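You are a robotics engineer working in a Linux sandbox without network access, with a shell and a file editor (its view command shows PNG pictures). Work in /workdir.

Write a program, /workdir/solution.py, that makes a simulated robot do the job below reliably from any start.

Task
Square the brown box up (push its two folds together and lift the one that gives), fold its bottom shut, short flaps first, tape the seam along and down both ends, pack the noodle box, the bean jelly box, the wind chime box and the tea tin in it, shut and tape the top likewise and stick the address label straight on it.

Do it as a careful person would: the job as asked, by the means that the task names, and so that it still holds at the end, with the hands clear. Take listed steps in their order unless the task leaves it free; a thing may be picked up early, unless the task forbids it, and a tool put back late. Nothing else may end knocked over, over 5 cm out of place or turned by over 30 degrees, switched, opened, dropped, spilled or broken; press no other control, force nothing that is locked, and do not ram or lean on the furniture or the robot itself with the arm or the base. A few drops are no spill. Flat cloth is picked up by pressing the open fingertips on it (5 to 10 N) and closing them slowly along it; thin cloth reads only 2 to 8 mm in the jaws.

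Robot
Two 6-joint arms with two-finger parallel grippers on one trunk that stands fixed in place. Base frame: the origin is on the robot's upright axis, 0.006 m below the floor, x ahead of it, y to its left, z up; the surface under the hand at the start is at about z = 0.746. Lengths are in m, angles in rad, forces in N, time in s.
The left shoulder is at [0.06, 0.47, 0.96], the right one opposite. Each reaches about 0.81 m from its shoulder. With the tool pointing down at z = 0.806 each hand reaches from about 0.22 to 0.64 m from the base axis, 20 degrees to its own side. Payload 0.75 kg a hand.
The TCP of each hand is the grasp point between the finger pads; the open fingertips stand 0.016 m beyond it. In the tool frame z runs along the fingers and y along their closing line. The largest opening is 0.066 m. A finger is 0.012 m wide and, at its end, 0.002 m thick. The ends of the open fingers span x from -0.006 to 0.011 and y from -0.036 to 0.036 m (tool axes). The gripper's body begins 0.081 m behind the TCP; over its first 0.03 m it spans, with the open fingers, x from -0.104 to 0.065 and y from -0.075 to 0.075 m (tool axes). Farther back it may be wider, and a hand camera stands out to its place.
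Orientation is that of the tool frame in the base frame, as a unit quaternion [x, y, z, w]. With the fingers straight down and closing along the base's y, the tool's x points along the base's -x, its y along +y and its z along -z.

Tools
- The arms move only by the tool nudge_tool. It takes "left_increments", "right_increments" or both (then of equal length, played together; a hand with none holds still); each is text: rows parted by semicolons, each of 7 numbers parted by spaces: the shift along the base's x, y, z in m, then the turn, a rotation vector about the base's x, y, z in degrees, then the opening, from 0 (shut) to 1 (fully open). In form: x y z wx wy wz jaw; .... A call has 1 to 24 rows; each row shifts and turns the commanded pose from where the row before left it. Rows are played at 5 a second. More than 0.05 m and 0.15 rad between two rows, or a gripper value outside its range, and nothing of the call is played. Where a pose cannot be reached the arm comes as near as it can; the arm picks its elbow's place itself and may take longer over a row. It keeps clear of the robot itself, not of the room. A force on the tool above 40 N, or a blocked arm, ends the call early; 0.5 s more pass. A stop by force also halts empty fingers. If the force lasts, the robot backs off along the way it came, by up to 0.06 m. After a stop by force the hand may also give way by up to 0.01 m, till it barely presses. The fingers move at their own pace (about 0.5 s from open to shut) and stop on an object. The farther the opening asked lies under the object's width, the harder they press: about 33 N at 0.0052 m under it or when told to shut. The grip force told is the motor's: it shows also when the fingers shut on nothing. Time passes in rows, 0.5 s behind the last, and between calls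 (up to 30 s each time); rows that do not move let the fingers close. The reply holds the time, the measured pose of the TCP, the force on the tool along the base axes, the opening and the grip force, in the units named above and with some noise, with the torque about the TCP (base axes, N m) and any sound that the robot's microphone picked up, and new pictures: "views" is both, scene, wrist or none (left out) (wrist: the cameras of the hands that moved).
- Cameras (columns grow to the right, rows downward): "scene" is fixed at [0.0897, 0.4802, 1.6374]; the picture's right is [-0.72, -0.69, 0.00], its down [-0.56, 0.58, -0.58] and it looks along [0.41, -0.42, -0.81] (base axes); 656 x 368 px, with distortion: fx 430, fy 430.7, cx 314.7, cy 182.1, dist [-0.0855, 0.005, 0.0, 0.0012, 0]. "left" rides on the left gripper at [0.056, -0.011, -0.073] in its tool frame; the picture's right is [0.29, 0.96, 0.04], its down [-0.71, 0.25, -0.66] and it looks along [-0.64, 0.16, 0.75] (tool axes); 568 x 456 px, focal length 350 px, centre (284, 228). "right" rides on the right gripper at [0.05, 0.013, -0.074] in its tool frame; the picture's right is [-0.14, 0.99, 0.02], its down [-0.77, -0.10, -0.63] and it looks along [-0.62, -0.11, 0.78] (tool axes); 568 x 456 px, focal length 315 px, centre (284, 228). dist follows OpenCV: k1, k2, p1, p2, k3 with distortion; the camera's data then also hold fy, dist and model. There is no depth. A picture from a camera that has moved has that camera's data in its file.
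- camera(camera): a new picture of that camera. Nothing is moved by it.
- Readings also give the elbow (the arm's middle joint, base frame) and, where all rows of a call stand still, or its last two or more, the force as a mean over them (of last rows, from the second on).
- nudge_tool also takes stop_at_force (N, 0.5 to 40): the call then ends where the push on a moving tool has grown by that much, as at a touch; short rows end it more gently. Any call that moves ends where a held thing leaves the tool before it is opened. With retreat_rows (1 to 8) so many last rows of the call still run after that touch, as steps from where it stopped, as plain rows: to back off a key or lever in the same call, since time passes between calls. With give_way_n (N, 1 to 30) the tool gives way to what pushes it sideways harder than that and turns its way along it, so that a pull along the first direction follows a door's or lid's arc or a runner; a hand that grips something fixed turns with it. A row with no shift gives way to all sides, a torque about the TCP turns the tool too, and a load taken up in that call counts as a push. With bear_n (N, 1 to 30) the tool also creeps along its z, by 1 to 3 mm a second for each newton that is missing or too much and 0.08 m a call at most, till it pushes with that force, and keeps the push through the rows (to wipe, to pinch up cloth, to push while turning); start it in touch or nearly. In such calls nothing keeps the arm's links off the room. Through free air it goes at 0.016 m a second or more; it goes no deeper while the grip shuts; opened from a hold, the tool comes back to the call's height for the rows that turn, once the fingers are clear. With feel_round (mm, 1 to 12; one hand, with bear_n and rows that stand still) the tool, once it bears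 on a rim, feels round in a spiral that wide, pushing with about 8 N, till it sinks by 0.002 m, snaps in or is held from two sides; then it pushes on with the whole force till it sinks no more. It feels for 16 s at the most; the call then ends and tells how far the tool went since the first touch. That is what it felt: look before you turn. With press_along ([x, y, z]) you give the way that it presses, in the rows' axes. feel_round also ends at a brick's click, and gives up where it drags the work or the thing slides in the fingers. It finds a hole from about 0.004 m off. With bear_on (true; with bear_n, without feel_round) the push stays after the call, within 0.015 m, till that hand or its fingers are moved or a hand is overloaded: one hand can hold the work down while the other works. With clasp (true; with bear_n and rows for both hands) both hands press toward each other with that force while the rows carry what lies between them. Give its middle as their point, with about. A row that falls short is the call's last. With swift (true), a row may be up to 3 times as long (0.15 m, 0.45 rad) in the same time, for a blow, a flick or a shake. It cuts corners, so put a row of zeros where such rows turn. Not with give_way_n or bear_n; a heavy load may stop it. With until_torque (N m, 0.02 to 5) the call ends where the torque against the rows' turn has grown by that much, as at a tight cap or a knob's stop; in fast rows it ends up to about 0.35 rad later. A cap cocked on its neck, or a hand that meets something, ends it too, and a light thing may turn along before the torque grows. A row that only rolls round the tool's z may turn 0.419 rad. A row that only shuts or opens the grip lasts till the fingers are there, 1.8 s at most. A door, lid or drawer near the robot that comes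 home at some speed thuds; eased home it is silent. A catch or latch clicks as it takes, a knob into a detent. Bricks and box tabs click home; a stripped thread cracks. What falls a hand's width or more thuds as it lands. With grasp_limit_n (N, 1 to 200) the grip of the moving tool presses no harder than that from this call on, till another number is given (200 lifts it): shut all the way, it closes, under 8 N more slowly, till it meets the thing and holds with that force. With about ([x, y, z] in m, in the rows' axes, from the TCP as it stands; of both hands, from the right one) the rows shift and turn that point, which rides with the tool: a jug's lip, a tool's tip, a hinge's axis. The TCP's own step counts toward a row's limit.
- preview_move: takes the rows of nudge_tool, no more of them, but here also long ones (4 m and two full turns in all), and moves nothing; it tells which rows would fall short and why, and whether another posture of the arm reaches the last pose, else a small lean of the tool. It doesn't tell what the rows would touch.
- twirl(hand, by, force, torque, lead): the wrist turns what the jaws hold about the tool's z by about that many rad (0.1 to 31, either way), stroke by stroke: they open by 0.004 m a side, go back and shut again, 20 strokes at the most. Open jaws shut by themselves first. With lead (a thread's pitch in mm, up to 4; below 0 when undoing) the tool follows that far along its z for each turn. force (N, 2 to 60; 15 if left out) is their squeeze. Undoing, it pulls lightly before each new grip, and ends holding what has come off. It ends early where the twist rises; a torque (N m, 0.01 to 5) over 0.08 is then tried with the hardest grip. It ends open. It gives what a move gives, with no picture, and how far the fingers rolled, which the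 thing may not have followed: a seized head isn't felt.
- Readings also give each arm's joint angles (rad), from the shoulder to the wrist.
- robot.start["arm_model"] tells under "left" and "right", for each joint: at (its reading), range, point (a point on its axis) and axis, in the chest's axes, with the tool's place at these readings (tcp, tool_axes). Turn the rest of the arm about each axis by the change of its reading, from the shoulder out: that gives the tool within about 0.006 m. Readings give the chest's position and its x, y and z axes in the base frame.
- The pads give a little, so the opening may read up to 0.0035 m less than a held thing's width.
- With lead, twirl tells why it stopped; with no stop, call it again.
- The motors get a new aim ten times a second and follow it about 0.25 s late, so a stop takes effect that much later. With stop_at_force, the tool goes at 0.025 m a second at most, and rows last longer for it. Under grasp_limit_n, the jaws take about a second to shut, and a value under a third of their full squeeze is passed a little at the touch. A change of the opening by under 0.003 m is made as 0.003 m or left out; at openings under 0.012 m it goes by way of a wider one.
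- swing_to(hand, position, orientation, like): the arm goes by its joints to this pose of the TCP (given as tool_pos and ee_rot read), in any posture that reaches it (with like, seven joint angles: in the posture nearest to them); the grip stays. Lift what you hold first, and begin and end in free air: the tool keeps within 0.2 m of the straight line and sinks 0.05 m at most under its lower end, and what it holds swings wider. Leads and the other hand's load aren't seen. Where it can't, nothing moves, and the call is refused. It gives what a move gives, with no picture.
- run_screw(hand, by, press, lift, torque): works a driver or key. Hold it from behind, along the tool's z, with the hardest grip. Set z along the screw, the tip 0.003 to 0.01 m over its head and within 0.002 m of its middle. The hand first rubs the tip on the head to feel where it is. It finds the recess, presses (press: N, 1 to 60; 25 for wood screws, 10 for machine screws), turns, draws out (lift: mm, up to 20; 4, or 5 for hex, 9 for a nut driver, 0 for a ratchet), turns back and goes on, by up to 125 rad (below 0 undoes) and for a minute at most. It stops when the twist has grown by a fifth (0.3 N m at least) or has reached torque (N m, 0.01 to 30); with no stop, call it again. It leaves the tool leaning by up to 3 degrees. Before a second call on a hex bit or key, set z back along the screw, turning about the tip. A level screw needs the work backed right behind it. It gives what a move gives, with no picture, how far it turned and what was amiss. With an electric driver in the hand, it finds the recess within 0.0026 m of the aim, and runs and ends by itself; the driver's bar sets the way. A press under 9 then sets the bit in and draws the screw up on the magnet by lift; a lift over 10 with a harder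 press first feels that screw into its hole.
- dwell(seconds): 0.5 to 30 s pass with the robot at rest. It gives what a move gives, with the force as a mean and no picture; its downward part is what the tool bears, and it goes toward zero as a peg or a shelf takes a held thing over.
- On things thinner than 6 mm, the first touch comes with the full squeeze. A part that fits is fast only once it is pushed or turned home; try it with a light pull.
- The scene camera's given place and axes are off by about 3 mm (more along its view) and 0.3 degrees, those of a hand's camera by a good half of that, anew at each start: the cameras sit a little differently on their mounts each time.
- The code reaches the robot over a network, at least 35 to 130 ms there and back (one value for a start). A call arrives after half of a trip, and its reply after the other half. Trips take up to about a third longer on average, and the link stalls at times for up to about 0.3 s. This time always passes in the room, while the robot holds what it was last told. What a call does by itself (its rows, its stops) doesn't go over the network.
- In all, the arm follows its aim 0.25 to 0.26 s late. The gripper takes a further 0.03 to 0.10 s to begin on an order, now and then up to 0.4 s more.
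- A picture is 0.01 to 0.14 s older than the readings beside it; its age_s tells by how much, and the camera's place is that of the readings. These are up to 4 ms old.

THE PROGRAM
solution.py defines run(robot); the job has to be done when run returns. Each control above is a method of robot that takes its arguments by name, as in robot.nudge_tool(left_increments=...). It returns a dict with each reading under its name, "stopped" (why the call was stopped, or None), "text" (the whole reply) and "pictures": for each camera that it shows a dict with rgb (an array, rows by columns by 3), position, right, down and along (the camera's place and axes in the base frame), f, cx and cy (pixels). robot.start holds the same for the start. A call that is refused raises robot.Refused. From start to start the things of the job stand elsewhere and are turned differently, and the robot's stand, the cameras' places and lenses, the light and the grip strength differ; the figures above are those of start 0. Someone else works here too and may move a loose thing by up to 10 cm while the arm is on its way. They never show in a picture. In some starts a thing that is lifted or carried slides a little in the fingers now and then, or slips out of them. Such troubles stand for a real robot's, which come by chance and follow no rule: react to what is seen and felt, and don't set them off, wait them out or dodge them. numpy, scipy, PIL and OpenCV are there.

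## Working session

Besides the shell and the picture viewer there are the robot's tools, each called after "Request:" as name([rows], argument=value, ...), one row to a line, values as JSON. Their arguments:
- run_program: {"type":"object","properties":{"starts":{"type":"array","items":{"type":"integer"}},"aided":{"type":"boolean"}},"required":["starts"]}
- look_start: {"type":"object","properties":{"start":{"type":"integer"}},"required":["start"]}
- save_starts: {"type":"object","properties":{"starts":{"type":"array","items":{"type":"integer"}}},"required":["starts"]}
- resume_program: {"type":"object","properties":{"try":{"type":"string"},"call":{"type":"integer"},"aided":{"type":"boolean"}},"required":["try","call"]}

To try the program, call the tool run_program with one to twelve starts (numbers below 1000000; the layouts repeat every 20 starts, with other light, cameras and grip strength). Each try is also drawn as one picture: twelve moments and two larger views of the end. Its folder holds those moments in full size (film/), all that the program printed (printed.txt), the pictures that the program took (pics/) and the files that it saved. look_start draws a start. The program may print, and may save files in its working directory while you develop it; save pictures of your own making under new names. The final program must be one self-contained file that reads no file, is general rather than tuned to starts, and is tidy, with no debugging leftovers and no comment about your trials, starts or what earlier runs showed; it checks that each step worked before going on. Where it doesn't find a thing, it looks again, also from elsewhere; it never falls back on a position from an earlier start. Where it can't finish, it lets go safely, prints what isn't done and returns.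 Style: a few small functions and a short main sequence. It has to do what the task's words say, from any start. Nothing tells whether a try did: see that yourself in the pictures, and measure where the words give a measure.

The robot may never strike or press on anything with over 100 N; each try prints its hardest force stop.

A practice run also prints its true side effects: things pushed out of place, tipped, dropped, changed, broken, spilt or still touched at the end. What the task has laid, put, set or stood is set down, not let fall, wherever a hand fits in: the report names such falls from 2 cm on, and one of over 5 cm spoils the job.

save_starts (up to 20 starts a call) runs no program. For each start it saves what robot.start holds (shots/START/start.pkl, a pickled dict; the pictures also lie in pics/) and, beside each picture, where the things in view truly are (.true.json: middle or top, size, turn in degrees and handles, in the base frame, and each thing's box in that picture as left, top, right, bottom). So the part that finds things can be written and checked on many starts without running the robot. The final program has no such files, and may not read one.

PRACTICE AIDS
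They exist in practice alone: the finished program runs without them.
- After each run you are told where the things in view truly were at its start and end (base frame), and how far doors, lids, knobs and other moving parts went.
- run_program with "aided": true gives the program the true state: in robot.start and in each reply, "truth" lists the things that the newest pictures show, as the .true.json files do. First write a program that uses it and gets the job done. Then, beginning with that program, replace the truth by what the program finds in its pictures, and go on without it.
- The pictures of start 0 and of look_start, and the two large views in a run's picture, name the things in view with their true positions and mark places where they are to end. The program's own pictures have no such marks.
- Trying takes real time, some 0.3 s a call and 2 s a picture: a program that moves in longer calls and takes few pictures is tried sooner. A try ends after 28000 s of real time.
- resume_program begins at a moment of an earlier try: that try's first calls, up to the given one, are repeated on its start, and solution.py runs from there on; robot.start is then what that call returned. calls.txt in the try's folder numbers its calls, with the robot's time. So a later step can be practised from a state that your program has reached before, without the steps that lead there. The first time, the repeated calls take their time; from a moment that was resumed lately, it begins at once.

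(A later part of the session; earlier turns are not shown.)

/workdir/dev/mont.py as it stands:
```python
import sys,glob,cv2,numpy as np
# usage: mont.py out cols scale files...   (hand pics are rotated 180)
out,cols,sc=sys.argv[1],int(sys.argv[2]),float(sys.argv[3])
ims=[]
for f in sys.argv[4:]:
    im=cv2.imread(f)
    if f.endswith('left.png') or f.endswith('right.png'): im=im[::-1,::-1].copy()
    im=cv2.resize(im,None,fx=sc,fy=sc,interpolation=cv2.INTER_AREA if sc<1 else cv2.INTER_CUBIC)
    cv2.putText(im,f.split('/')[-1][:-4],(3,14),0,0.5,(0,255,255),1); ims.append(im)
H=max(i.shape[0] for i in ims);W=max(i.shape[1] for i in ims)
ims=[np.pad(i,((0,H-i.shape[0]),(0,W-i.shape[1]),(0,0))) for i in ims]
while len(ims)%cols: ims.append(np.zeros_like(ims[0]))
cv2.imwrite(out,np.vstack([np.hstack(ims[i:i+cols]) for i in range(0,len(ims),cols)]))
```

```bash
cd /workdir && cat src/a_geom.py src/b_arm.py src/c_view.py
```

```text
import itertools

import cv2
import numpy as np
from scipy.ndimage import gaussian_filter1d
from scipy.optimize import least_squares
from scipy.spatial.transform import Rotation

# ---------------------------------------------------------------- geometry

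X, Y, Z = np.eye(3)


class Trouble(Exception):
    """A step did not work."""


def vec(*values):
    return np.array(values, float)


def norm(v):
    return float(np.linalg.norm(v))


def unit(v):
    return np.asarray(v, float) / norm(v)


def rot(rotation_vector):
    return cv2.Rodrigues(np.asarray(rotation_vector, float))[0]


def rotvec(R):
    return Rotation.from_matrix(R[:3, :3]).as_rotvec()


def pose(p=(0, 0, 0), R=np.eye(3)):
    T = np.eye(4)
    T[:3, :3], T[:3, 3] = R, p
    return T


def shift(*p):
    return pose(np.ravel(p))


def turn(axis, degrees, about=(0, 0, 0)):
    R = rot(unit(axis) * np.radians(degrees))
    return pose(about - R @ np.asarray(about, float), R)


def flat(x, y, z, yaw):
    """The pose of a thing that lies level, turned by yaw degrees."""
    return shift(x, y, z) @ turn(Z, yaw)


def yaw_of(T):
    return float(np.degrees(np.arctan2(T[1, 0], T[0, 0])))


def wrap(degrees, period=360):
    return (degrees + period / 2) % period - period / 2


def inv(T):
    return pose(-T[:3, :3].T @ T[:3, 3], T[:3, :3].T)


def apply(T, points):
    return np.asarray(points, float) @ T[:3, :3].T + T[:3, 3]


def pointing(p, z, y):
    """The pose at p with its z axis along z and its y axis as near to y as can be."""
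    z = unit(z)
    x = unit(np.cross(y, z))
    return pose(p, np.column_stack([x, np.cross(z, x), z]))


def blend(A, B, t):
    return pose(A[:3, 3] * (1 - t) + B[:3, 3] * t, rot(rotvec(B @ inv(A)) * t) @ A[:3, :3])


def apart(A, B):
    """Distance and angle between two poses."""
    return norm(A[:3, 3] - B[:3, 3]), norm(rotvec(B @ inv(A)))


def sin(degrees):
    return np.sin(np.radians(degrees))


def cos(degrees):
    return np.cos(np.radians(degrees))


# ---------------------------------------------------------------- arms

UPPER_ARM, FOREARM, HAND, CRANK = 0.3059, 0.300, 0.200, 0.1965
JOINT_LOW = vec(-3.0, -1.78, 0.06, -3.0, -1.8, -3.0)
JOINT_HIGH = vec(3.0, 1.19, 3.05, 3.0, 2.15, 3.0)
FRICTION = vec(0.002, 0.016, 0.005, 0.002, 0.003, 0.003)
FULL_OPENING = 0.066
TIP = shift(0.003, 0, 0.016)


class Arm:
    """Kinematics and state of one arm. Joint angles are the true ones unless named otherwise."""

    def __init__(self, name, start):
        self.name = name
        self.sign = -1.0 if name == "left" else 1.0
        self.shoulder = np.add(start["chest position"], start["arm_model"][name]["point"][1])
        self.offset = np.zeros(6)  # true joint angles less their readings
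        self.trim = np.zeros(6)  # lasting difference between reading and command
        self.lead = np.zeros(6)  # how far the command runs ahead to overcome friction
        self.jaw = 1.0
        self.read(start)
        self.anchor()

    def anchor(self):
        self.goal = self.q
        self.command = self.fk(self.reading)

    def read(self, reply):
        self.reading = np.delete(reply[self.name + "_joint angles"], 2)
        self.width = reply[self.name + "_gripper_width"]
        self.force = vec(*reply[self.name + "_contact_force"])

    @property
    def q(self):
        return self.reading + self.offset

    @property
    def at(self):
        """Where the tool is."""
        return self.fk(self.q)

    @property
    def aim(self):
        """Where the tool was last sent."""
        return self.fk(self.goal)

    def links(self, q):
        """Elbow, wrist and tool pose."""
        base = rot(Z * self.sign * q[0])
        elbow = self.shoulder + (base @ rot(Y * (q[1] + CRANK)))[:, 2] * UPPER_ARM
        fore = base @ rot(Y * (q[1] + q[2]))
        wrist = elbow + fore[:, 2] * FOREARM
        R = fore @ rot(Z * self.sign * q[3]) @ rot(Y * q[4]) @ rot(Z * self.sign * q[5])
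        return elbow, wrist, pose(wrist + R[:, 2] * HAND, R)

    def fk(self, q):
        return self.links(q)[2]

    def postures(self, T):
        """All joint angles that put the tool at T."""
        w = T[:3, 3] - T[:3, 2] * HAND - self.shoulder
        d = norm(w)
        if not 0.12 < d < UPPER_ARM + FOREARM - 0.006:
            return []
        yaw, lean = np.arctan2(w[1], w[0]), np.arctan2(np.hypot(w[0], w[1]), w[2])
        upper = lean - np.arccos((UPPER_ARM ** 2 + d * d - FOREARM ** 2) / (2 * UPPER_ARM * d)) - CRANK
        fore = lean + np.arccos((FOREARM ** 2 + d * d - UPPER_ARM ** 2) / (2 * FOREARM * d))
        M = (rot(Z * yaw) @ rot(Y * fore)).T @ T[:3, :3]
        both = [vec(self.sign * yaw, upper, fore - upper, self.sign * np.arctan2(k * M[1, 2], k * M[0, 2]),
                    k * np.arccos(np.clip(M[2, 2], -1, 1)), self.sign * np.arctan2(k * M[2, 1], -k * M[2, 0]))
                for k in (1, -1)]
        return [q for q in both if np.all(JOINT_LOW < q - self.offset) and np.all(q - self.offset < JOINT_HIGH)]

    def ik(self, T, near):
        found = self.postures(T)
        if not found:
            raise Trouble(f"the {self.name} hand cannot reach {T[:3, 3].round(3)}")
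        return min(found, key=lambda q: np.abs(q - near).sum())

    def sag(self, q):
        """How far the joints give under the arm's own weight."""
        elbow, wrist, T = self.links(q)
        out = rot(Z * self.sign * q[0]) @ X
        hand, fore = T[:3, 3] - wrist, unit(wrist - elbow)
        pitch_axis = T[:3, :3] @ rot(-Z * self.sign * q[5]) @ Y
        a, b, c = (elbow - self.shoulder) @ out, (wrist - elbow) @ out, hand @ out
        return vec(0, 0.088 * a + 0.03 * b + 0.025 * c - 0.005, 0.023 * b,
                   -0.044 * self.sign * np.cross(fore, hand)[2], -0.018 * np.cross(pitch_axis, hand)[2], 0)

    def step_to(self, q):
        """Make q the goal and return the command that brings the arm there."""
        self.lead = np.clip(self.lead + 4 * (q - self.goal), -FRICTION, FRICTION)
        self.goal = q
        return self.fk(q - self.offset + self.lead - self.sag(q) - self.trim)


def row_text(A, B, jaw):
    return " ".join(f"{v:.6f}" for v in (*(B - A)[:3, 3], *np.degrees(rotvec(B @ inv(A))), jaw))


class Motion:
    """Moves both arms."""

    def __init__(self, robot, start):
        self.robot = robot
        self.left, self.right = self.arms = Arm("left", start), Arm("right", start)
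        self.reply = start

    def other(self, arm):
        return self.right if arm is self.left else self.left

    def take(self, reply):
        self.reply = reply
        for arm in self.arms:
            arm.read(reply)

    def swing(self, arm, q):
        """Go to q through free air; this also makes the commanded pose known."""
        T = arm.step_to(q)
        self.take(self.robot.swing_to(hand=arm.name, position=T[:3, 3].tolist(),
                                      orientation=Rotation.from_matrix(T[:3, :3]).as_quat().tolist(),
                                      like=np.insert(q - arm.offset, 2, 0).tolist()))
        arm.command = T

    def play(self, paths, **options):
        """Follow joint paths of equal length, one for each arm that moves."""
        rows = {arm: [] for arm in paths}
        for step in zip(*paths.values()):
            targets = {arm: arm.step_to(q) for arm, q in zip(paths, step)}
            parts = max(int(max(vec(*apart(arm.command, T)) / (0.048, 0.145))) + 1 for arm, T in targets.items())
            for arm, T in targets.items():
                way = [blend(arm.command, T, k / parts) for k in range(parts + 1)]
                rows[arm] += [row_text(A, B, arm.jaw) for A, B in zip(way, way[1:])]
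                arm.command = T
        count = len(next(iter(rows.values())))
        for chunk in np.array_split(np.arange(count), (count + 23) // 24):
            texts = {arm.name + "_increments": ";".join(rows[arm][k] for k in chunk) for arm in paths}
            self.take(self.robot.nudge_tool(**texts, **options))
            if self.reply["stopped"] or "short" in self.reply["text"]:
                for arm in paths:
                    arm.anchor()
                raise Trouble(f"a move was cut short: {self.reply['stopped']}")

    def plan(self, ways, speed=0.12, start=None):
        """Joint paths along straight lines through the given poses, the arms keeping in step."""
        paths = {arm: [(start or {}).get(arm, arm.goal)] for arm in ways}
        for targets in zip(*ways.values()):
            legs = {arm: (arm.fk(paths[arm][-1]), T) for arm, T in zip(ways, targets)}
            parts = max(int(max(vec(*apart(*leg)) / (speed / 5, min(speed * 1.2, 0.13)))) + 1 for leg in legs.values())
            for arm, leg in legs.items():
                for k in range(parts):
                    q = arm.ik(blend(*leg, (k + 1) / parts), paths[arm][-1])
                    if np.abs(q - paths[arm][-1]).max() > 0.6:
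                        raise Trouble(f"the {arm.name} wrist would flip")
                    paths[arm].append(q)
        return {arm: path[1:] for arm, path in paths.items()}

    def move(self, ways, speed=0.12):
        self.play(self.plan(ways, speed))

    def go(self, arm, *way, speed=0.12):
        self.move({arm: way}, speed)

    def by_joints(self, goals, speed=0.2):
        parts = 1
        for arm, q in goals.items():
            way = [arm.fk(k) for k in np.linspace(arm.goal, q, 9)]
            longest = np.max([apart(A, B) for A, B in zip(way, way[1:])], axis=0) * 8
            parts = max(parts, *(longest / (speed / 5, 0.14)), np.abs(q - arm.goal).max() / 0.2)
        self.play({arm: np.linspace(arm.goal, q, int(parts) + 2)[1:] for arm, q in goals.items()})

    def settle(self, *arms):
        """In free air, take out what is left between goal and reading."""
        for _ in range(3):
            off = [arm for arm in arms if max(vec(*apart(arm.at, arm.aim)) / (0.0015, 0.008)) > 1]
            if not off:
                return
            for arm in off:
                error = arm.q - arm.goal
                arm.trim = arm.trim + 0.8 * error
                arm.lead = np.clip(arm.lead - 4 * error, -FRICTION, FRICTION)
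            self.play({arm: [arm.goal] for arm in off})

    def set_jaw(self, arm, width, force=None, rows=1):
        arm.jaw = float(np.clip(width / FULL_OPENING, 0, 1))
        self.play({arm: [arm.goal] * rows}, **({"grasp_limit_n": force} if force else {}))


# ---------------------------------------------------------------- pictures


class View:
    """A picture with its camera. For a hand camera the pose follows the arm's calibration."""

    def __init__(self, picture, arm=None):
        self.rgb = np.asarray(picture["rgb"]).astype(np.float32)
        self.height, self.width = self.rgb.shape[:2]
        self.f = vec(picture["f"], picture.get("fy", picture["f"]))
        self.c = vec(picture["cx"], picture["cy"]) - 0.5
        self.dist = np.array(picture.get("dist", np.zeros(5)), float)
        self.T = camera_pose(picture)
        self.arm = arm
        if arm:
            self.reading = arm.ik(self.T @ inv(arm.camera), arm.reading) if arm.postures(self.T @ inv(arm.camera)) else arm.reading
            self.opening = arm.width
            self.update()

    def update(self):
        self.T = self.arm.fk(self.reading + self.arm.offset) @ self.arm.camera

    def project(self, points, T=None):
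        v = apply(inv(self.T if T is None else T), points)
        depth = np.maximum(v[..., 2], 1e-3)
        x, y = v[..., 0] / depth, v[..., 1] / depth
        k1, k2, p1, p2, k3 = self.dist
        r2 = np.minimum(x * x + y * y, 2.0)
        gain = 1 + r2 * (k1 + r2 * (k2 + r2 * k3))
        return np.stack([x * gain + 2 * p1 * x * y + p2 * (r2 + 2 * x * x),
                         y * gain + p1 * (r2 + 2 * y * y) + 2 * p2 * x * y], -1) * self.f + self.c

    def rays(self, pixels):
        K = np.array([[self.f[0], 0, self.c[0]], [0, self.f[1], self.c[1]], [0, 0, 1]])
        xy = cv2.undistortPoints(np.asarray(pixels, float).reshape(-1, 1, 2), K, self.dist).reshape(-1, 2)
        return np.c_[xy, np.ones(len(xy))] @ self.T[:3, :3].T

    def on_level(self, pixels, z):
        rays = self.rays(pixels)
        return self.T[:3, 3] + rays * (z - self.T[2, 3]) / rays[:, 2:]

    def sample(self, pixels, image=None):
        """Values at a grid of pixels, NaN outside the picture."""
        grid = np.clip(pixels, -9, 9999).astype(np.float32)
        return cv2.remap(self.rgb if image is None else image, grid[..., 0], grid[..., 1], cv2.INTER_LINEAR,
                         borderValue=(np.nan,) * 3)


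def camera_pose(picture):
    axes = np.column_stack([picture["right"], picture["down"], picture["along"]])
    return pose(picture["position"], Rotation.from_matrix(axes).as_matrix())


def camera_mount(name, reply):
    """The hand camera's pose in the tool frame."""
    tool = pose(reply[name + "_tool_pos"], Rotation.from_quat(reply[name + "_ee_rot"]).as_matrix())
    return inv(tool) @ camera_pose(reply["pictures"][name])
```

```bash
cd /workdir && cat dev/lab.py dev/dry.py show.sh last.sh; cat solution.py
```

```text
"""Development helpers: loads src/*.py into this namespace, logs, truth."""
import glob, pickle, sys, traceback
for _f in sorted(glob.glob('/workdir/src/*.py')):
    exec(compile(open(_f).read(), _f, 'exec'))
np.set_printoptions(precision=3, suppress=True, linewidth=200)
_log = None; DRY = False
def log(*a):
    global _log
    if _log is None: _log = open('log.txt', 'a')
    print(*a, file=_log, flush=True)
STD = ('clock','left_','right_','chest','left joints','right joints')
class Spy:
    """Counts calls and logs anything unusual in replies."""
    def __init__(s, robot, n=0): s._r = robot; s.n = n; s.start = robot.start; s.Refused = robot.Refused; s.truth = {}
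    def __getattr__(s, name):
        def call(**kw):
            s.n += 1
            r = getattr(s._r, name)(**kw)
            extra = [l for l in r['text'].split('\n') if not l.startswith(STD+('stops so far',)) and l != 'taken']
            if extra: log('  #', s.n, name, extra)
            if r['pictures'] and 'truth' in r: s.fresh = {t['name']: t for t in r['truth']}; s.truth.update(s.fresh)
            return r
        return call
def box_state(spy, cams=('scene',)):
    T = {}
    for c in cams: spy.camera(camera=c); T.update(spy.fresh)
    s = ' '.join(''.join(w[0] for w in n.split()[2:]) + '=%.0f' % t['now'] for n, t in sorted(T.items(), key=lambda k: k[0].split()[::-1]) if 'now' in t)
    b = T.get('brown box'); i = T.get('brown box inside')
    return f"[{spy.n}] {s} | " + (f"{b['centre']} {b['yaw']} {b['tilt']}" if b else '') + (f" in {i['top']} {i['yaw']}" if i else '')
def err(arm): return ((arm.at - arm.aim)[:3, 3] * 1000).round(1)
def ortho(v, T, xr, yr, res=0.0004, grid=0.02):
    """Picture resampled on the xy plane of pose T, x to the right and y up, with a grid."""
    xs = np.arange(*xr, res); ys = np.arange(*yr, res)[::-1]
    G = np.stack([*np.meshgrid(xs, ys), np.zeros((len(ys), len(xs)))], -1)
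    im = np.nan_to_num(v.sample(v.project(apply(T, G)))).astype(np.uint8)[..., ::-1].copy()
    if grid:
        o = im.copy()
        for g in np.arange(np.ceil(xr[0]/grid), xr[1]/grid) * grid:
            c = int((g - xr[0]) / res); cv2.line(o, (c, 0), (c, len(ys)), (0, 255, 0) if abs(g) > 1e-6 else (0, 0, 255))
        for g in np.arange(np.ceil(yr[0]/grid), yr[1]/grid) * grid:
            r = int((ys[0] - g) / res); cv2.line(o, (0, r), (len(xs), r), (0, 255, 0) if abs(g) > 1e-6 else (0, 0, 255))
        im = cv2.addWeighted(im, 0.7, o, 0.3, 0)
        for g in np.arange(np.ceil(xr[0]/grid), xr[1]/grid) * grid: cv2.putText(im, '%d' % round(g*1000), (int((g - xr[0]) / res) + 1, 10), 0, 0.35, (0, 0, 255))
        for g in np.arange(np.ceil(yr[0]/grid), yr[1]/grid) * grid: cv2.putText(im, '%d' % round(g*1000), (1, int((ys[0] - g) / res) - 1), 0, 0.35, (0, 0, 255))
    return im
import os
def save(m, name, **extra):
    """Checkpoint: resume with resume_program(try, call=n)."""
    if DRY: return
    spy = m.robot; m.take(spy.dwell(seconds=0.5)); m.robot = None
    print(name, os.path.basename(os.getcwd()), spy.n, key(m.reply), file=open('/workdir/ckpt/index.txt', 'a'))
    os.makedirs('/workdir/ckpt', exist_ok=True)
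    pickle.dump((m, spy.n, spy.truth, extra), open('/workdir/ckpt/%s.pkl' % key(m.reply), 'wb')); m.robot = spy
    log('CKPT', name, os.path.basename(os.getcwd()), 'call', spy.n, 't', m.reply['clock'])
def key(r): return '%.1f_%.4f_%.4f' % (r['clock'], sum(r['left_tool_pos']), sum(r['right_tool_pos']))
def load(robot):
    k = vec(*map(float, key(robot.start).split('_')))
    f = min(glob.glob('/workdir/ckpt/*.pkl'), key=lambda f: norm((vec(*map(float, os.path.basename(f)[:-4].split('_'))) - k) * (0.001, 1, 1)))
    m, n, truth, extra = pickle.load(open(f, 'rb')); m.robot = Spy(robot, n); m.robot.truth = truth
    if key(robot.start) != os.path.basename(f)[:-4]: log('loaded', f, key(robot.start))
    m.take(robot.start)
    return m, m.robot, extra
def guard(f):
    def run(robot):
        try: f(robot)
        except Exception: log(''.join(traceback.format_exc().splitlines(True)[-7:]))
    return run
def tip(B,p,z,y): return B@pointing(p,z,y)@inv(TIP)
def boot7(robot):
    spy=Spy(robot); m=Motion(spy,robot.start); L,R=m.arms
    L.offset=vec(-0.2,-0.1,0.1,0,0.6,-1.1)*0.03; R.offset=vec(0.1,0.1,-0.1,0,-0.3,1.2)*0.03
    for a in m.arms: a.camera=camera_mount(a.name,robot.start); m.swing(a,vec(0.3,-0.3,1.9,0,1.4,0.3))
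    return m,spy
def cam_at(arm,target,direction,dist,right):
    """tool pose whose camera looks at target; `right` = picture's right"""
    z=unit(direction); y=unit(np.cross(z,right))
    return pointing(np.asarray(target)-z*dist,z,y)@inv(arm.camera)
def snap(m,arm):
    r=m.robot.camera(camera=arm.name); return View(r['pictures'][arm.name],arm)
def thing(spy,name):
    t=spy.truth.get(name,{}); return {k:t[k] for k in ('centre','yaw','tilt','handles','size') if k in t}
ROLLER0=vec(.1415,-.0505,.029)
def true_gun_in_hand(spy,R):
    """tool pose in the gun frame"""
    spy.camera(camera='right'); t=spy.truth['red tape gun']; c,h=apply(inv(R.at),[t['centre'],t['handles'][0]])
    x=unit((c-h)*(1,0,1)); T=pose((c[0],0.017,c[2]),np.column_stack([x,Y,np.cross(x,Y)]))@shift(0,0,-.029)
    return inv(T)
def true_flat(spy,name,cam='scene'):
    spy.camera(camera=cam); t=spy.truth[name]; return flat(*t['centre'][:2],t['foot_top_z'][0],t['yaw'])
def true_box(spy,cams=('scene',)):
    """frame: x left->right wall, y front->back, z toward the bottom flaps; returns T, a"""
    T={}
    for c in cams: spy.camera(camera=c); T.update(spy.fresh)
    walls={k:T['brown box %s wall'%k] for k in ('left','right','back') if 'brown box %s wall'%k in T}
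    a=np.mean([180-w['now'] if k=='back' else w['now'] for k,w in walls.items()]) if walls else 90
    s=vec(cos(a),sin(a),0); n=vec(sin(a),-cos(a),0)
    mid={'front':-.08*s-.002*Y,'back':.08*s+.002*Y,'left':-.115*X-.002*n,'right':.115*X+.002*n}
    P=[(mid['front'],T['brown box']['centre'])] if 'brown box' in T else []
    P+=[(mid[k],w['centre']) for k,w in walls.items()]
    for k in mid:
        for e,sg in (('bottom',1),('top',-1)):
            f=T.get(f'brown box {k} {e} flap')
            if f: P.append((mid[k]+sg*Z*(.0505 if k in('front','back') else .0465),f['pivot']))
    A,Bm=np.array(P).transpose(1,0,2); Rm=Rotation.align_vectors(Bm-Bm.mean(0),A-A.mean(0))[0].as_matrix()
    return pose(Bm.mean(0)-Rm@A.mean(0),Rm),a
def ptxt(T): return f"{T[:3,3].round(3)} yaw {yaw_of(T):.1f} up {T[2,:3].round(2)}"
"""Kinematics-only dry run of solution.py: python3 dev/dry.py START | ckptfile"""
import sys,os,pickle,copy; sys.path.insert(0,'/workdir/dev'); sys.path.insert(0,'/workdir')
os.makedirs('/workdir/tmp/dry',exist_ok=True); arg=sys.argv[1]; os.chdir('/workdir/tmp/dry'); open('log.txt','w')
import lab; from lab import *
lab.DRY=True
class Fake:
    class Refused(Exception): pass
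    def __init__(s,start): s.start=start; s.state=dict(start); s.arms={n:Arm(n,start) for n in('left','right')}; s.t=0
    def out(s,pics={}): return dict(s.state,pictures=pics,text='taken',stopped=None,truth=[],clock=s.t)
    def put(s,a,near):
        q=a.ik(a.command,near); a.reading=q; q=q+a.sag(q); s.state[a.name+'_joint angles']=np.insert(q,2,0)
    def swing_to(s,hand,position,orientation,like):
        a=s.arms[hand]; a.command=pose(position,Rotation.from_quat(orientation).as_matrix()); s.put(a,np.delete(like,2)); s.t+=2; return s.out()
    def nudge_tool(s,**k):
        for n,a in s.arms.items():
            rows=[r for r in k.get(n+'_increments','').split(';') if r]
            for r in rows:
                v=vec(*r.split()); a.command=pose(a.command[:3,3]+v[:3],rot(np.radians(v[3:6]))@a.command[:3,:3]); s.put(a,a.reading); s.state[n+'_gripper_width']=v[6]*.066
            if rows: N=len(rows)
        s.t+=N/5+.6; return s.out()
    def dwell(s,seconds): s.t+=seconds; return s.out()
    def camera(s,camera): return s.out({camera:s.start['pictures'][camera]})
if arg.isdigit(): f=Fake(pickle.load(open(f'/workdir/shots/{arg}/start.pkl','rb')))
else:
    f=Fake(pickle.load(open('/workdir/shots/7/start.pkl','rb')))
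    name=[l.split()[-1] for l in open('/workdir/ckpt/index.txt') if l.split()[0]==arg][-1]
    m=pickle.load(open('/workdir/ckpt/'+name+'.pkl','rb'))[0]; f.start=dict(m.reply,pictures=f.start['pictures']); f.state=dict(m.reply)
    for a in m.arms: f.arms[a.name].command=a.command; f.arms[a.name].reading=a.reading
import solution; solution.run(f)
txt=open('log.txt').read()
print(txt if len(sys.argv)>2 else txt[txt.find('  File'):] if '  File' in txt else 'dry ok', 't=%.0f'%f.t)
#!/bin/bash
# show.sh cols scale pattern [last n]
cd /workdir; R=$(./last.sh); cat $R/log.txt; rm -f tmp/a.png; python3 dev/mont.py tmp/a.png $1 $2 $(ls $R/pics/*$3.png | grep -v /000_ | tail -n ${4:-99})
#!/bin/bash
ls -d /workdir/runs/* | tail -1
import sys; sys.path.insert(0,'/workdir/dev')
from lab import *
@guard
def run(robot):
    m,spy,e=load(robot); L,R=m.arms; S=e['S']; GRIP=e['GRIP']
    def gun(y,z,lean): return S@pointing((0,y,.0545+z),X,Y)@turn(Z,lean)@shift(-ROLLER0)@GRIP
    m.go(R,gun(-.2,.08,20),shift(.2,-.2,0)@gun(-.2,.08,10))
    G=flat(0.432,-0.417,0.732,-4)
    m.by_joints({R:R.ik(shift(0,0,.2)@G@turn(X,60)@GRIP,R.goal)}); m.by_joints({R:R.ik(shift(0,0,.04)@G@GRIP,R.goal)},.1); m.go(R,G@GRIP,speed=.04); m.set_jaw(R,.066); R.trim*=0; m.go(R,shift(0,0,.25)@G@GRIP)
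    Lb=flat(.567,.223,.807,-92)
    m.by_joints({R:R.ik(cam_at(R,(.52,.22,.81),(0,1,-.35),.36,X),R.goal)})
    def hold(y,z,p=25): return tip(Lb,(0,y,z),(0,cos(p),-sin(p)),Z)
    def rep(s,cams=('left','right')):
        for c in cams: spy.camera(camera=c)
        log(s,spy.n,{k:v for k,v in spy.truth.get('address label',{}).items() if k not in('name','box')},L.width,err(L),m.reply['left_torque'])
    L.jaw=.5; m.by_joints({L:L.ik(hold(-.08,.12),L.goal)}); m.go(L,hold(-.08,.005)); m.settle(L); rep('before')
    save(m,'label0',**e)
    m.go(L,hold(-.043,-.002),speed=.04); m.set_jaw(L,0,200,3); rep('pinch')
    m.go(L,hold(-.048,.015),speed=.03); rep('lift')
    m.go(L,hold(-.07,.04),speed=.03); rep('pull')
    m.go(L,hold(-.10,.10),speed=.03); rep('pull')
    m.go(L,hold(-.12,.18),speed=.06); rep('pull')
    save(m,'label1',**e)
```

```bash
cd /workdir && for f in square letdown stand fold straddle tape cage spread; do echo "### $f"; cat dev/exp_$f.py; done; cat ckpt/index.txt; cat dev/layouts.py dev/mont.py
```

```text
### square
import sys; sys.path.insert(0,'/workdir/dev')
from lab import *
@guard
def run(robot):
    spy=Spy(robot); m=Motion(spy,robot.start); L,R=m.arms
    L.offset=vec(-0.2,-0.1,0.1,0,0.6,-1.1)*0.03; R.offset=vec(0.1,0.1,-0.1,0,-0.3,1.2)*0.03
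    for a in m.arms: a.camera=camera_mount(a.name,robot.start); m.swing(a,vec(0.3,-0.3,1.9,0,1.4,0.3))
    B=flat(0.408,0.0,0.732,-92.3)@shift(0.08,0,0)
    CORNER=shift(-0.002,0,0.016)
    def hand(a,half,w,t,roll=0): return B@shift(0,0,w)@turn(X,roll)@pointing((a.sign*half,0,0),(-a.sign*sin(t),0,-cos(t)),-a.sign*Y)@inv(CORNER)
    def both(*steps,speed=0.06): m.move({a:[hand(a,*s) for s in steps] for a in m.arms},speed)
    m.by_joints({a:a.ik(hand(a,0.205,0.1,25),a.goal) for a in m.arms})
    both((0.205,0.03,25)); m.settle(L,R)
    m.move({L:[hand(L,0.202,0.004,20)],R:[hand(R,0.205,0.008,20)]},0.05); log(err(L),err(R))
    m.move({L:[hand(L,0.185,0.004,20)],R:[hand(R,0.185,0.008,20)]},0.03); log(err(L),err(R),L.force,R.force)
    def st(a,roll=0):
        D=np.sqrt(0.23**2+0.16**2+2*0.23*0.16*cos(a)); h=0.23*0.16*sin(a)/D
        return D/2+np.interp(a,[10,50],[-0.010,-0.001]),h+0.005,np.interp(a,[20,80],[20,85]),roll
    for a0,a1 in ((2,10),(10,30),(30,60),(60,90),(90,120),(120,140)):
        both(*[st(a) for a in np.linspace(a0,a1,5)[1:]]); log(a1,err(L),err(R),L.force,R.force)
        log(box_state(spy,('scene','left','right')[:3 if a1>50 else 1]))
        if a1 in (60,140): save(m,a1,B=B)
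    for a in (130,120,110,100,90,80,70):
        both(st(a)); log(a,box_state(spy))
### letdown
import sys; sys.path.insert(0,'/workdir/dev')
from lab import *
@guard
def run(robot):
    m,spy,e=load(robot); L,R=m.arms; B=e['B']
    CORNER=shift(-0.002,0,0.016)
    def hand(arm,a,tilt,t,foot):
        # foot: u of the corner on the table; tilt: of the front wall
        p=vec(foot,0,.005)+(vec(-cos(tilt),0,sin(tilt))*.23 if arm is L else vec(cos(a-tilt),0,sin(a-tilt))*.16)
        return B@pointing(p,(-arm.sign*sin(t),0,-cos(t)),-arm.sign*Y)@inv(CORNER)
    def sym(a):
        D=np.sqrt(0.23**2+0.16**2+2*0.23*0.16*cos(a)); tilt=np.degrees(np.arcsin(.16*sin(a)/D)); return tilt,.23*cos(tilt)-D/2
    m.take(spy.dwell(seconds=20))
    for a in (130,120,110,100,90,85,80,75,70,60):
        tilt,foot=sym(max(a,90)); k=np.interp(a,[85,125],[0,1])
        m.move({L:[hand(L,a,tilt*k,45+40*k,foot)],R:[hand(R,a,tilt*k,85,foot)]},.05); log(a,box_state(spy))
    m.move({L:[shift(0,.03,.05)@L.aim],R:[shift(0,-.03,.02)@R.aim]})
    for k in range(2): m.take(spy.dwell(seconds=10)); log(box_state(spy))
    if not DRY: T,a=true_box(spy); log(ptxt(T),a)
    save(m,'tube',B=B)
### stand
import sys; sys.path.insert(0,'/workdir/dev')
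from lab import *
@guard
def run(robot):
    m,spy,e=load(robot); L,R=m.arms
    T=flat(.418,-.024,.815,-90.8)@turn(X,90)
    def clasp(T,gap): return {a:tip(T,(a.sign*(.119+gap),.03,0),(-a.sign*cos(15),-sin(15),0),a.sign*Z) for a in m.arms}
    def both(*steps,speed=.08): m.move({a:[s[a] for s in steps] for a in m.arms},speed)
    both(clasp(T,.03)); m.settle(L,R); both(clasp(T,-.007),speed=.04); log(box_state(spy),err(L),err(R))
    U=shift(0,0,.095)@T
    both(clasp(U,-.007)); log(box_state(spy))
    both(*[clasp(U@turn(X,-r),-.007) for r in range(15,91,15)]); log(box_state(spy),L.goal,R.goal)
    S=flat(.38,-.04,.732+.1317,-90)
    both(clasp(shift(0,0,.03)@S,-.007),clasp(S,-.007)); log(box_state(spy))
    both(clasp(S,.03),speed=.04); log(box_state(spy))
    if not DRY: S,a=true_box(spy); log(ptxt(S),a)
    save(m,'stand',S=S)
    def flap(ang,r=.06,t=50): return {a:tip(S,(a.sign*(.115-r*sin(ang)+.006*cos(ang)),0,.0465+r*cos(ang)+.006*sin(ang)),(-a.sign*sin(t),0,-cos(t)),-a.sign*Y) for a in m.arms}
    both(flap(-20))
    for a0,a1 in ((-20,30),(30,60),(60,90),(90,110),(110,130)):
        both(*[flap(x,.06,np.interp(x,[30,130],[50,25])) for x in np.linspace(a0,a1,4)[1:]]); log(a1,box_state(spy),err(L),err(R))
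        if a1==90: save(m,'short90',S=S)
    both(flap(100,.06,30),flap(70,.06,40),flap(40),flap(10),flap(-20)); log(box_state(spy))
### fold
import sys; sys.path.insert(0,'/workdir/dev')
from lab import *
@guard
def run(robot):
    m,spy,e=load(robot); L,R=m.arms; S=e['S']
    def both(*steps,speed=.08): m.move({a:[s[a] for s in steps] for a in m.arms},speed)
    def flap(ang,r=.06,t=50,half=.115,h=.0465): return {a:tip(S,(a.sign*(half-r*sin(ang)+.006*cos(ang)),0,h+r*cos(ang)+.006*sin(ang)),(-a.sign*sin(t),0,-cos(t)),-a.sign*Y) for a in m.arms}
    f=lambda *xs:[flap(x,np.interp(x,[90,150],[.06,.045]),np.interp(x,[30,130,160],[50,25,18])) for x in xs]
    for x in (140,150,160,175):
        both(*f(100,115,130,x)); m.take(spy.dwell(seconds=8)); log(box_state(spy)[:40],err(L),err(R)); both(*f(130,110,90,65)); log(x,box_state(spy))
    both(*f(30,0)); 
    L.jaw=R.jaw=0
    def clasp(T,gap,half): return {a:tip(T@shift(a.sign*(half+gap),0,.01)@turn(Z,-.6*(yaw_of(T)+90)),(0,0,0),(-a.sign*cos(35),0,-sin(35)),-a.sign*Y) for a in m.arms}
    up=lambda c,h:{a:shift(0,0,h)@T for a,T in c.items()}
    both(up(clasp(S,.03,.119),.1),clasp(S,.03,.119)); both(clasp(S,-.007,.119),speed=.04)
    both(*[clasp(S@turn(Z,-x),-.007,.119) for x in (0,15,30,45)]); S=S@turn(Z,-45); both(clasp(S,-.007,.119),clasp(S,.03,.119))
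    log(box_state(spy))
    both(clasp(S@turn(Z,30),.06,.119),clasp(S@turn(Z,60),.05,.119)); S=S@turn(Z,90); both(clasp(S,.05,.084)); log(box_state(spy))
    both(clasp(S,-.007,.084),speed=.04)
    both(*[clasp(S@turn(Z,-x),-.007,.084) for x in (0,15,30)]); S=flat(.40,0,.8637,-90); both(clasp(S,-.007,.084),clasp(S,-.007,.084),clasp(S,.03,.084))
    log(box_state(spy))
    if not DRY: S,a=true_box(spy); S=S@turn(Z,90); log(ptxt(S),a)
    save(m,'turned',S=S)
    g=lambda *xs:[flap(x,.05,50,.08,.0505) for x in xs]
    L.jaw=R.jaw=1; both(*g(-30))
    for xs in ((0,15,30),(45,60),(75,90),(100,),(110,)):
        both(*g(*xs)); log(xs,box_state(spy),err(L),err(R))
    both(*g(95)); save(m,'long',S=S)
    for t in (1,10,20):
        both(*g(50,75,95)); m.take(spy.dwell(seconds=t)); both(*g(75,50,20)); log(t,box_state(spy))
### straddle
import sys; sys.path.insert(0,'/workdir/dev')
from lab import *
@guard
def run(robot):
    m,spy,e=load(robot); L,R=m.arms; S=e['S']
    def flap(a,ang,r=.05,t=50,half=.08,h=.0505): return tip(S,(a.sign*(half-r*sin(ang)+.006*cos(ang)),0,h+r*cos(ang)+.006*sin(ang)),(-a.sign*sin(t),0,-cos(t)),-a.sign*Y)
    m.go(L,flap(L,70),flap(L,45),flap(L,25))
    def strad(x,z,roll): return S@shift(x,-.08,.0545+z)@turn(Y,-roll)@tip(np.eye(4),(.034,0,0),(0,sin(35),-cos(35)),-X)
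    m.go(L,shift(0,.02,.05)@L.aim,strad(-.06,.07,25)); log(box_state(spy))
    m.go(L,strad(-.04,.04,35),strad(-.034,.01,20),strad(-.034,-.006,0),speed=.06); log(box_state(spy,('scene','left')),err(L),L.force)
    m.go(R,shift(0,-.05,.08)@R.aim); log(box_state(spy))
    G=flat(0.432,-0.417,0.732,-4)
    GRIP=e['GRIP']=pointing((-0.037,-0.017,0.021),-Z,Y)@inv(TIP); H=G@GRIP
    R.jaw=.6; m.by_joints({R:R.ik(shift(0,0,.15)@H,vec(0,0,1,0,1.5,0))}); m.go(R,shift(0,0,.06)@H); m.settle(R); m.go(R,H,speed=.05);m.set_jaw(R,0,200,3)
    m.go(R,shift(0,0,.03)@H,speed=.03)
    if not DRY: S,a=true_box(spy); S=e['S']=S@turn(Z,90); log(ptxt(S),a)
    def gun(y,z,lean): return S@pointing((0,y,.0545+z),X,Y)@turn(Z,lean)@shift(-ROLLER0)@GRIP
    m.by_joints({R:R.ik(shift(0,0,.2)@G@turn(X,60)@GRIP,R.goal)},.1)
    m.by_joints({R:R.ik(shift(0,-.2,0)@gun(.15,.03,0),R.goal)},.15); m.go(R,gun(.15,.03,0),gun(.15,-.05,-10)); m.settle(R)
    log(box_state(spy,('scene','left','right')),thing(spy,'red tape gun'),apply(R.at@inv(GRIP),(0,0,.029)))
    save(m,'tape0',**e)
### tape
import sys; sys.path.insert(0,'/workdir/dev')
from lab import *
@guard
def run(robot):
    m,spy,e=load(robot); L,R=m.arms; S=e['S']
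    def flap(a,ang,r=.05,t=50,half=.08,h=.0505): return tip(S,(a.sign*(half-r*sin(ang)+.006*cos(ang)),0,h+r*cos(ang)+.006*sin(ang)),(-a.sign*sin(t),0,-cos(t)),-a.sign*Y)
    m.go(L,flap(L,70),flap(L,45),flap(L,25))
    def strad(x,z,roll): return S@shift(x,-.08,.0545+z)@turn(Y,-roll)@tip(np.eye(4),(.034,0,0),(0,sin(35),-cos(35)),-X)
    m.go(L,shift(0,.02,.05)@L.aim,strad(-.06,.07,25)); log(box_state(spy))
    m.go(L,strad(-.04,.04,35),strad(-.034,.01,20),strad(-.034,-.006,0),speed=.06); log(box_state(spy,('scene','left')),err(L),L.force)
    m.go(R,shift(0,-.05,.08)@R.aim); log(box_state(spy))
    G=flat(0.432,-0.417,0.732,-4)
    GRIP=e['GRIP']=pointing((-0.037,-0.017,0.021),-Z,Y)@inv(TIP); H=G@GRIP
    R.jaw=.6; m.by_joints({R:R.ik(shift(0,0,.15)@H,vec(0,0,1,0,1.5,0))}); m.go(R,shift(0,0,.06)@H); m.settle(R); m.go(R,H,speed=.05);m.set_jaw(R,0,200,3)
    m.go(R,shift(0,0,.03)@H,speed=.03)
    if not DRY: S,a=true_box(spy); S=e['S']=S@turn(Z,90); log(ptxt(S),a)
    def gun(y,z,lean): return S@pointing((0,y,.0545+z),X,Y)@turn(Z,lean)@shift(-ROLLER0)@GRIP
    m.by_joints({R:R.ik(shift(0,0,.2)@G@turn(X,60)@GRIP,R.goal)},.1)
    m.by_joints({R:R.ik(shift(0,-.2,0)@gun(.14,.03,6),R.goal)},.15); m.go(R,gun(.14,.03,6),gun(.142,-.05,6)); m.settle(R)
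    save(m,'tape0',**e)
    def rep(s,cams=('scene','left')):
        st=box_state(spy,cams); log(s,st,'roller',(apply(inv(S)@R.at@inv(GRIP),ROLLER0)*1000-(0,0,54.5)).round(),R.force,[n for n in spy.truth if 'tape' in n])
    def go(*w): m.go(R,*w,speed=.03)
    go(gun(.128,-.05,6)); rep('press')
    go(gun(.128,-.02,6)); rep('up')
    go(gun(.128,0,6),gun(.125,.006,6)); go(gun(.119,.008,6),gun(.10,.006,6)); rep('corner')
    go(gun(.05,.006,6)); rep('top')
    go(gun(0,.006,6)); rep('mid')
    save(m,'tape1',**e)
### cage
import sys; sys.path.insert(0,'/workdir/dev')
from lab import *
@guard
def run(robot):
    m,spy,e=load(robot); L,R=m.arms; S=e['S']
    def both(*steps,speed=.08): m.move({a:[s[a] for s in steps] for a in m.arms},speed)
    def rep(s):
        if not DRY: T,a=true_box(spy); log(s,ptxt(T),'%.1f'%a,err(L),err(R))
    def cage(T,gap):
        b={L:np.interp(yaw_of(T),[-90,-40],[22,45]),R:np.interp(yaw_of(T),[-90,-40],[20,55])}
        return {a:tip(T@turn(Z,90-90*a.sign)@shift(.119-.033*sin(b[a]),-.084+.033*cos(b[a]),0)@turn(Z,-b[a]),(gap,0,0),(-cos(30),0,-sin(30)),-Y) for a in m.arms}
    both(cage(S,.04)); both(cage(S,.002),speed=.05); rep('in')
    S2=flat(.42,-.03,S[2,3],-40)
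    both(*[cage(blend(S,S2,t),.002) for t in np.linspace(0,1,6)]); rep('turned')
    both(*[cage(blend(S2,S,t),.002) for t in np.linspace(0,1,6)]); rep('back')
    both(cage(S,.04)); 
    def out(ang,r=.055,z=0): return {a:tip(S,(a.sign*(.115+r*sin(ang)-.006*cos(ang)),0,z+.0465+r*cos(ang)+.003*sin(ang)),(0,0,-1),-a.sign*Y) for a in m.arms}
    def one(*steps): m.go(R,*[s[R] for s in steps],speed=.08)
    one(out(90,.08,.11),out(-20,z=.06),out(-20))
    for xs in ((0,15),(30,),(45,60),(75,90),(105,),(120,)):
        one(*[out(x) for x in xs]); log(xs,box_state(spy),err(R))
    m.take(spy.dwell(seconds=2))
    one(*[out(x) for x in (90,60,30,0)]); log(box_state(spy))
    m.take(spy.dwell(seconds=30)); log(box_state(spy))
    def flap(ang,r=.06,t=50,half=.115,h=.0465): return {a:tip(S,(a.sign*(half-r*sin(ang)+.006*cos(ang)),0,h+r*cos(ang)+.006*sin(ang)),(-a.sign*sin(t),0,-cos(t)),-a.sign*Y) for a in m.arms}
    one(flap(-20,.12,20),flap(-55,.12,40),flap(-85,.11,50),flap(-85,.065))
    for xs in ((-60,),(-45,-30),(-15,0),(30,60,75,90,105)):
        one(*[flap(x) for x in xs]); log(xs,box_state(spy),err(R))
    m.take(spy.dwell(seconds=3)); one(flap(70),flap(40),flap(0)); log(box_state(spy))
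### spread
import sys; sys.path.insert(0,'/workdir/dev')
from lab import *
@guard
def run(robot):
    m,spy,e=load(robot); L,R=m.arms; S=e['S']
    def both(*steps,speed=.08): m.move({a:[s[a] for s in steps] for a in m.arms},speed)
    def rep(s):
        if not DRY: T,a=true_box(spy); log(s,ptxt(T),'%.1f'%a,err(L),err(R))
    def cage(T,gap):
        b={L:np.interp(yaw_of(T),[-90,-40],[22,45]),R:np.interp(yaw_of(T),[-90,-40],[20,55])}
        return {a:tip(T@turn(Z,90-90*a.sign)@shift(.119-.033*sin(b[a]),-.084+.033*cos(b[a]),0)@turn(Z,-b[a]),(gap,0,0),(-cos(30),0,-sin(30)),-Y) for a in m.arms}
    def out(ang,r=.055,z=0): return {a:tip(S,(a.sign*(.115+r*sin(ang)-.006*cos(ang)),0,z+.0465+r*cos(ang)+.003*sin(ang)),(-a.sign*sin(15),0,-cos(15)),-a.sign*Y) for a in m.arms}
    one=both
    one(out(90,.06,.10),out(-20,z=.045),out(-20))
    for xs in ((0,15),(30,),(45,60),(75,90),(105,),(120,)):
        one(*[out(x) for x in xs]); log(xs,box_state(spy)[:36],err(L),err(R),R.force)
    m.take(spy.dwell(seconds=2))
    one(*[out(x) for x in (90,60,30,0)]); log(box_state(spy))
    m.take(spy.dwell(seconds=30)); log(box_state(spy))
    def flap(ang,r=.06,t=50,half=.115,h=.0465): return {a:tip(S,(a.sign*(half-r*sin(ang)+.006*cos(ang)),0,h+r*cos(ang)+.006*sin(ang)),(-a.sign*sin(t),0,-cos(t)),-a.sign*Y) for a in m.arms}
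    one(flap(-20,.12,20),flap(-55,.12,40),flap(-85,.11,50),flap(-85,.065))
    for xs in ((-60,),(-45,-30),(-15,0),(30,60,75,90,105)):
        one(*[flap(x) for x in xs]); log(xs,box_state(spy)[:36],err(L),err(R),R.force)
    m.take(spy.dwell(seconds=3)); one(flap(70),flap(40),flap(0)); log(box_state(spy))
above 014_start7 49 54.5_1.7845_0.7988
gun 015_start7 70 80.5_1.7846_1.3472
taped 016_start7 83 96.1_1.2917_1.1848
taped 020_start7 64 77.5_1.3107_1.2039
gun2 021_start7 89 111.3_1.3177_1.3707
taped 021_start7 96 118.8_1.2969_1.2247
gun2 023_start7 61 76.5_1.3294_1.3116
taped 023_start7 68 83.4_1.3295_1.2004
a135 012_start7 28 26.4_1.3286_1.1209
a60 012_start7 15 18.9_1.3535_0.9682
stand130 025_start7 37 66.3_1.2990_1.0844
stand 025_start7 54 96.5_1.3747_0.9993
tube 026_start7 56 85.7_1.3500_1.0402
stand 027_start7 70 101.4_1.3962_1.0755
short90 027_start7 78 111.3_1.3443_1.2094
turned 028_start7 108 181.6_1.4055_1.1594
turned 029_start7 113 186.3_1.4053_1.1594
long 029_start7 126 196.5_1.3019_1.2239
tape0 032_start7 151 232.0_1.1663_1.5734
tape1 035_start7 175 254.5_1.1669_1.4577
tape0 038_start7 150 232.9_1.1663_1.5237
tape1 038_start7 167 247.0_1.1661_1.4453
tape2 040_start7 179 267.9_1.4888_1.1938
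label0 048_start7 193 300.2_1.5054_1.4001
label1 048_start7 210 314.4_1.6386_1.3999
import json,glob,sys; sys.path.insert(0,'/workdir/dev')
import numpy as np,cv2
def layout(s):
    T={}
    for f in glob.glob(f'/workdir/shots/{s}/pics/*.true.json'):
        for t in json.load(open(f))['things']: T[t['name']]=t
    return T
if __name__=='__main__':
    ims=[]
    for s in range(20):
        im=np.full((200,390,3),255,np.uint8); P=lambda p:np.stack([195-np.asarray(p)[...,1]*280,230-np.asarray(p)[...,0]*280+10],-1).round().astype(np.int32)
        for x in np.arange(.2,.9,.1): cv2.line(im,P((x,-1)),P((x,1)),(225,225,225))
        for y in np.arange(-.6,.7,.1): cv2.line(im,P((0,y)),P((1,y)),(225,225,225) if abs(y)>.01 else (150,150,150))
        T=layout(s)
        for n,t in T.items():
            if 'size' not in t or 'centre' not in t: continue
            a=np.radians(t['yaw']); Rm=np.array([[np.cos(a),-np.sin(a)],[np.sin(a),np.cos(a)]])
            c=np.array([[-1,-1],[1,-1],[1,1],[-1,1]])*np.array(t['size'][:2])/2
            if n=='brown box': c=np.array([[-.115,-.13],[.275,-.13],[.275,.13],[-.115,.13]])
            if n=='red tape gun':
                cv2.circle(im,P(Rm@(.037,.009)+t['centre'][:2]),15,(0,0,255)); c=np.array([[-.153,-.028],[.15,-.06],[.0,-.006],[-.153,-.006]])
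            col={'no':(255,0,0),'be':(0,0,150),'wi':(0,180,200),'te':(0,150,0),'re':(0,0,255),'br':(50,100,160)}.get(n[:2],(0,0,0))
            cv2.polylines(im,[P(c@Rm.T+t['centre'][:2])],True,col)
        cv2.putText(im,str(s),(3,14),0,.5,(0,0,0)); im[-1]=0; im[:,-1]=0; ims.append(im)
    cv2.imwrite('/workdir/tmp/a.png',np.vstack([np.hstack(ims[i:i+4]) for i in range(0,20,4)]))
import sys,glob,cv2,numpy as np
# usage: mont.py out cols scale files...   (hand pics are rotated 180)
out,cols,sc=sys.argv[1],int(sys.argv[2]),float(sys.argv[3])
ims=[]
for f in sys.argv[4:]:
    im=cv2.imread(f)
    if f.endswith('left.png') or f.endswith('right.png'): im=im[::-1,::-1].copy()
    im=cv2.resize(im,None,fx=sc,fy=sc,interpolation=cv2.INTER_AREA if sc<1 else cv2.INTER_CUBIC)
    cv2.putText(im,f.split('/')[-1][:-4],(3,14),0,0.5,(0,255,255),1); ims.append(im)
H=max(i.shape[0] for i in ims);W=max(i.shape[1] for i in ims)
ims=[np.pad(i,((0,H-i.shape[0]),(0,W-i.shape[1]),(0,0))) for i in ims]
while len(ims)%cols: ims.append(np.zeros_like(ims[0]))
cv2.imwrite(out,np.vstack([np.hstack(ims[i:i+cols]) for i in range(0,len(ims),cols)]))
```

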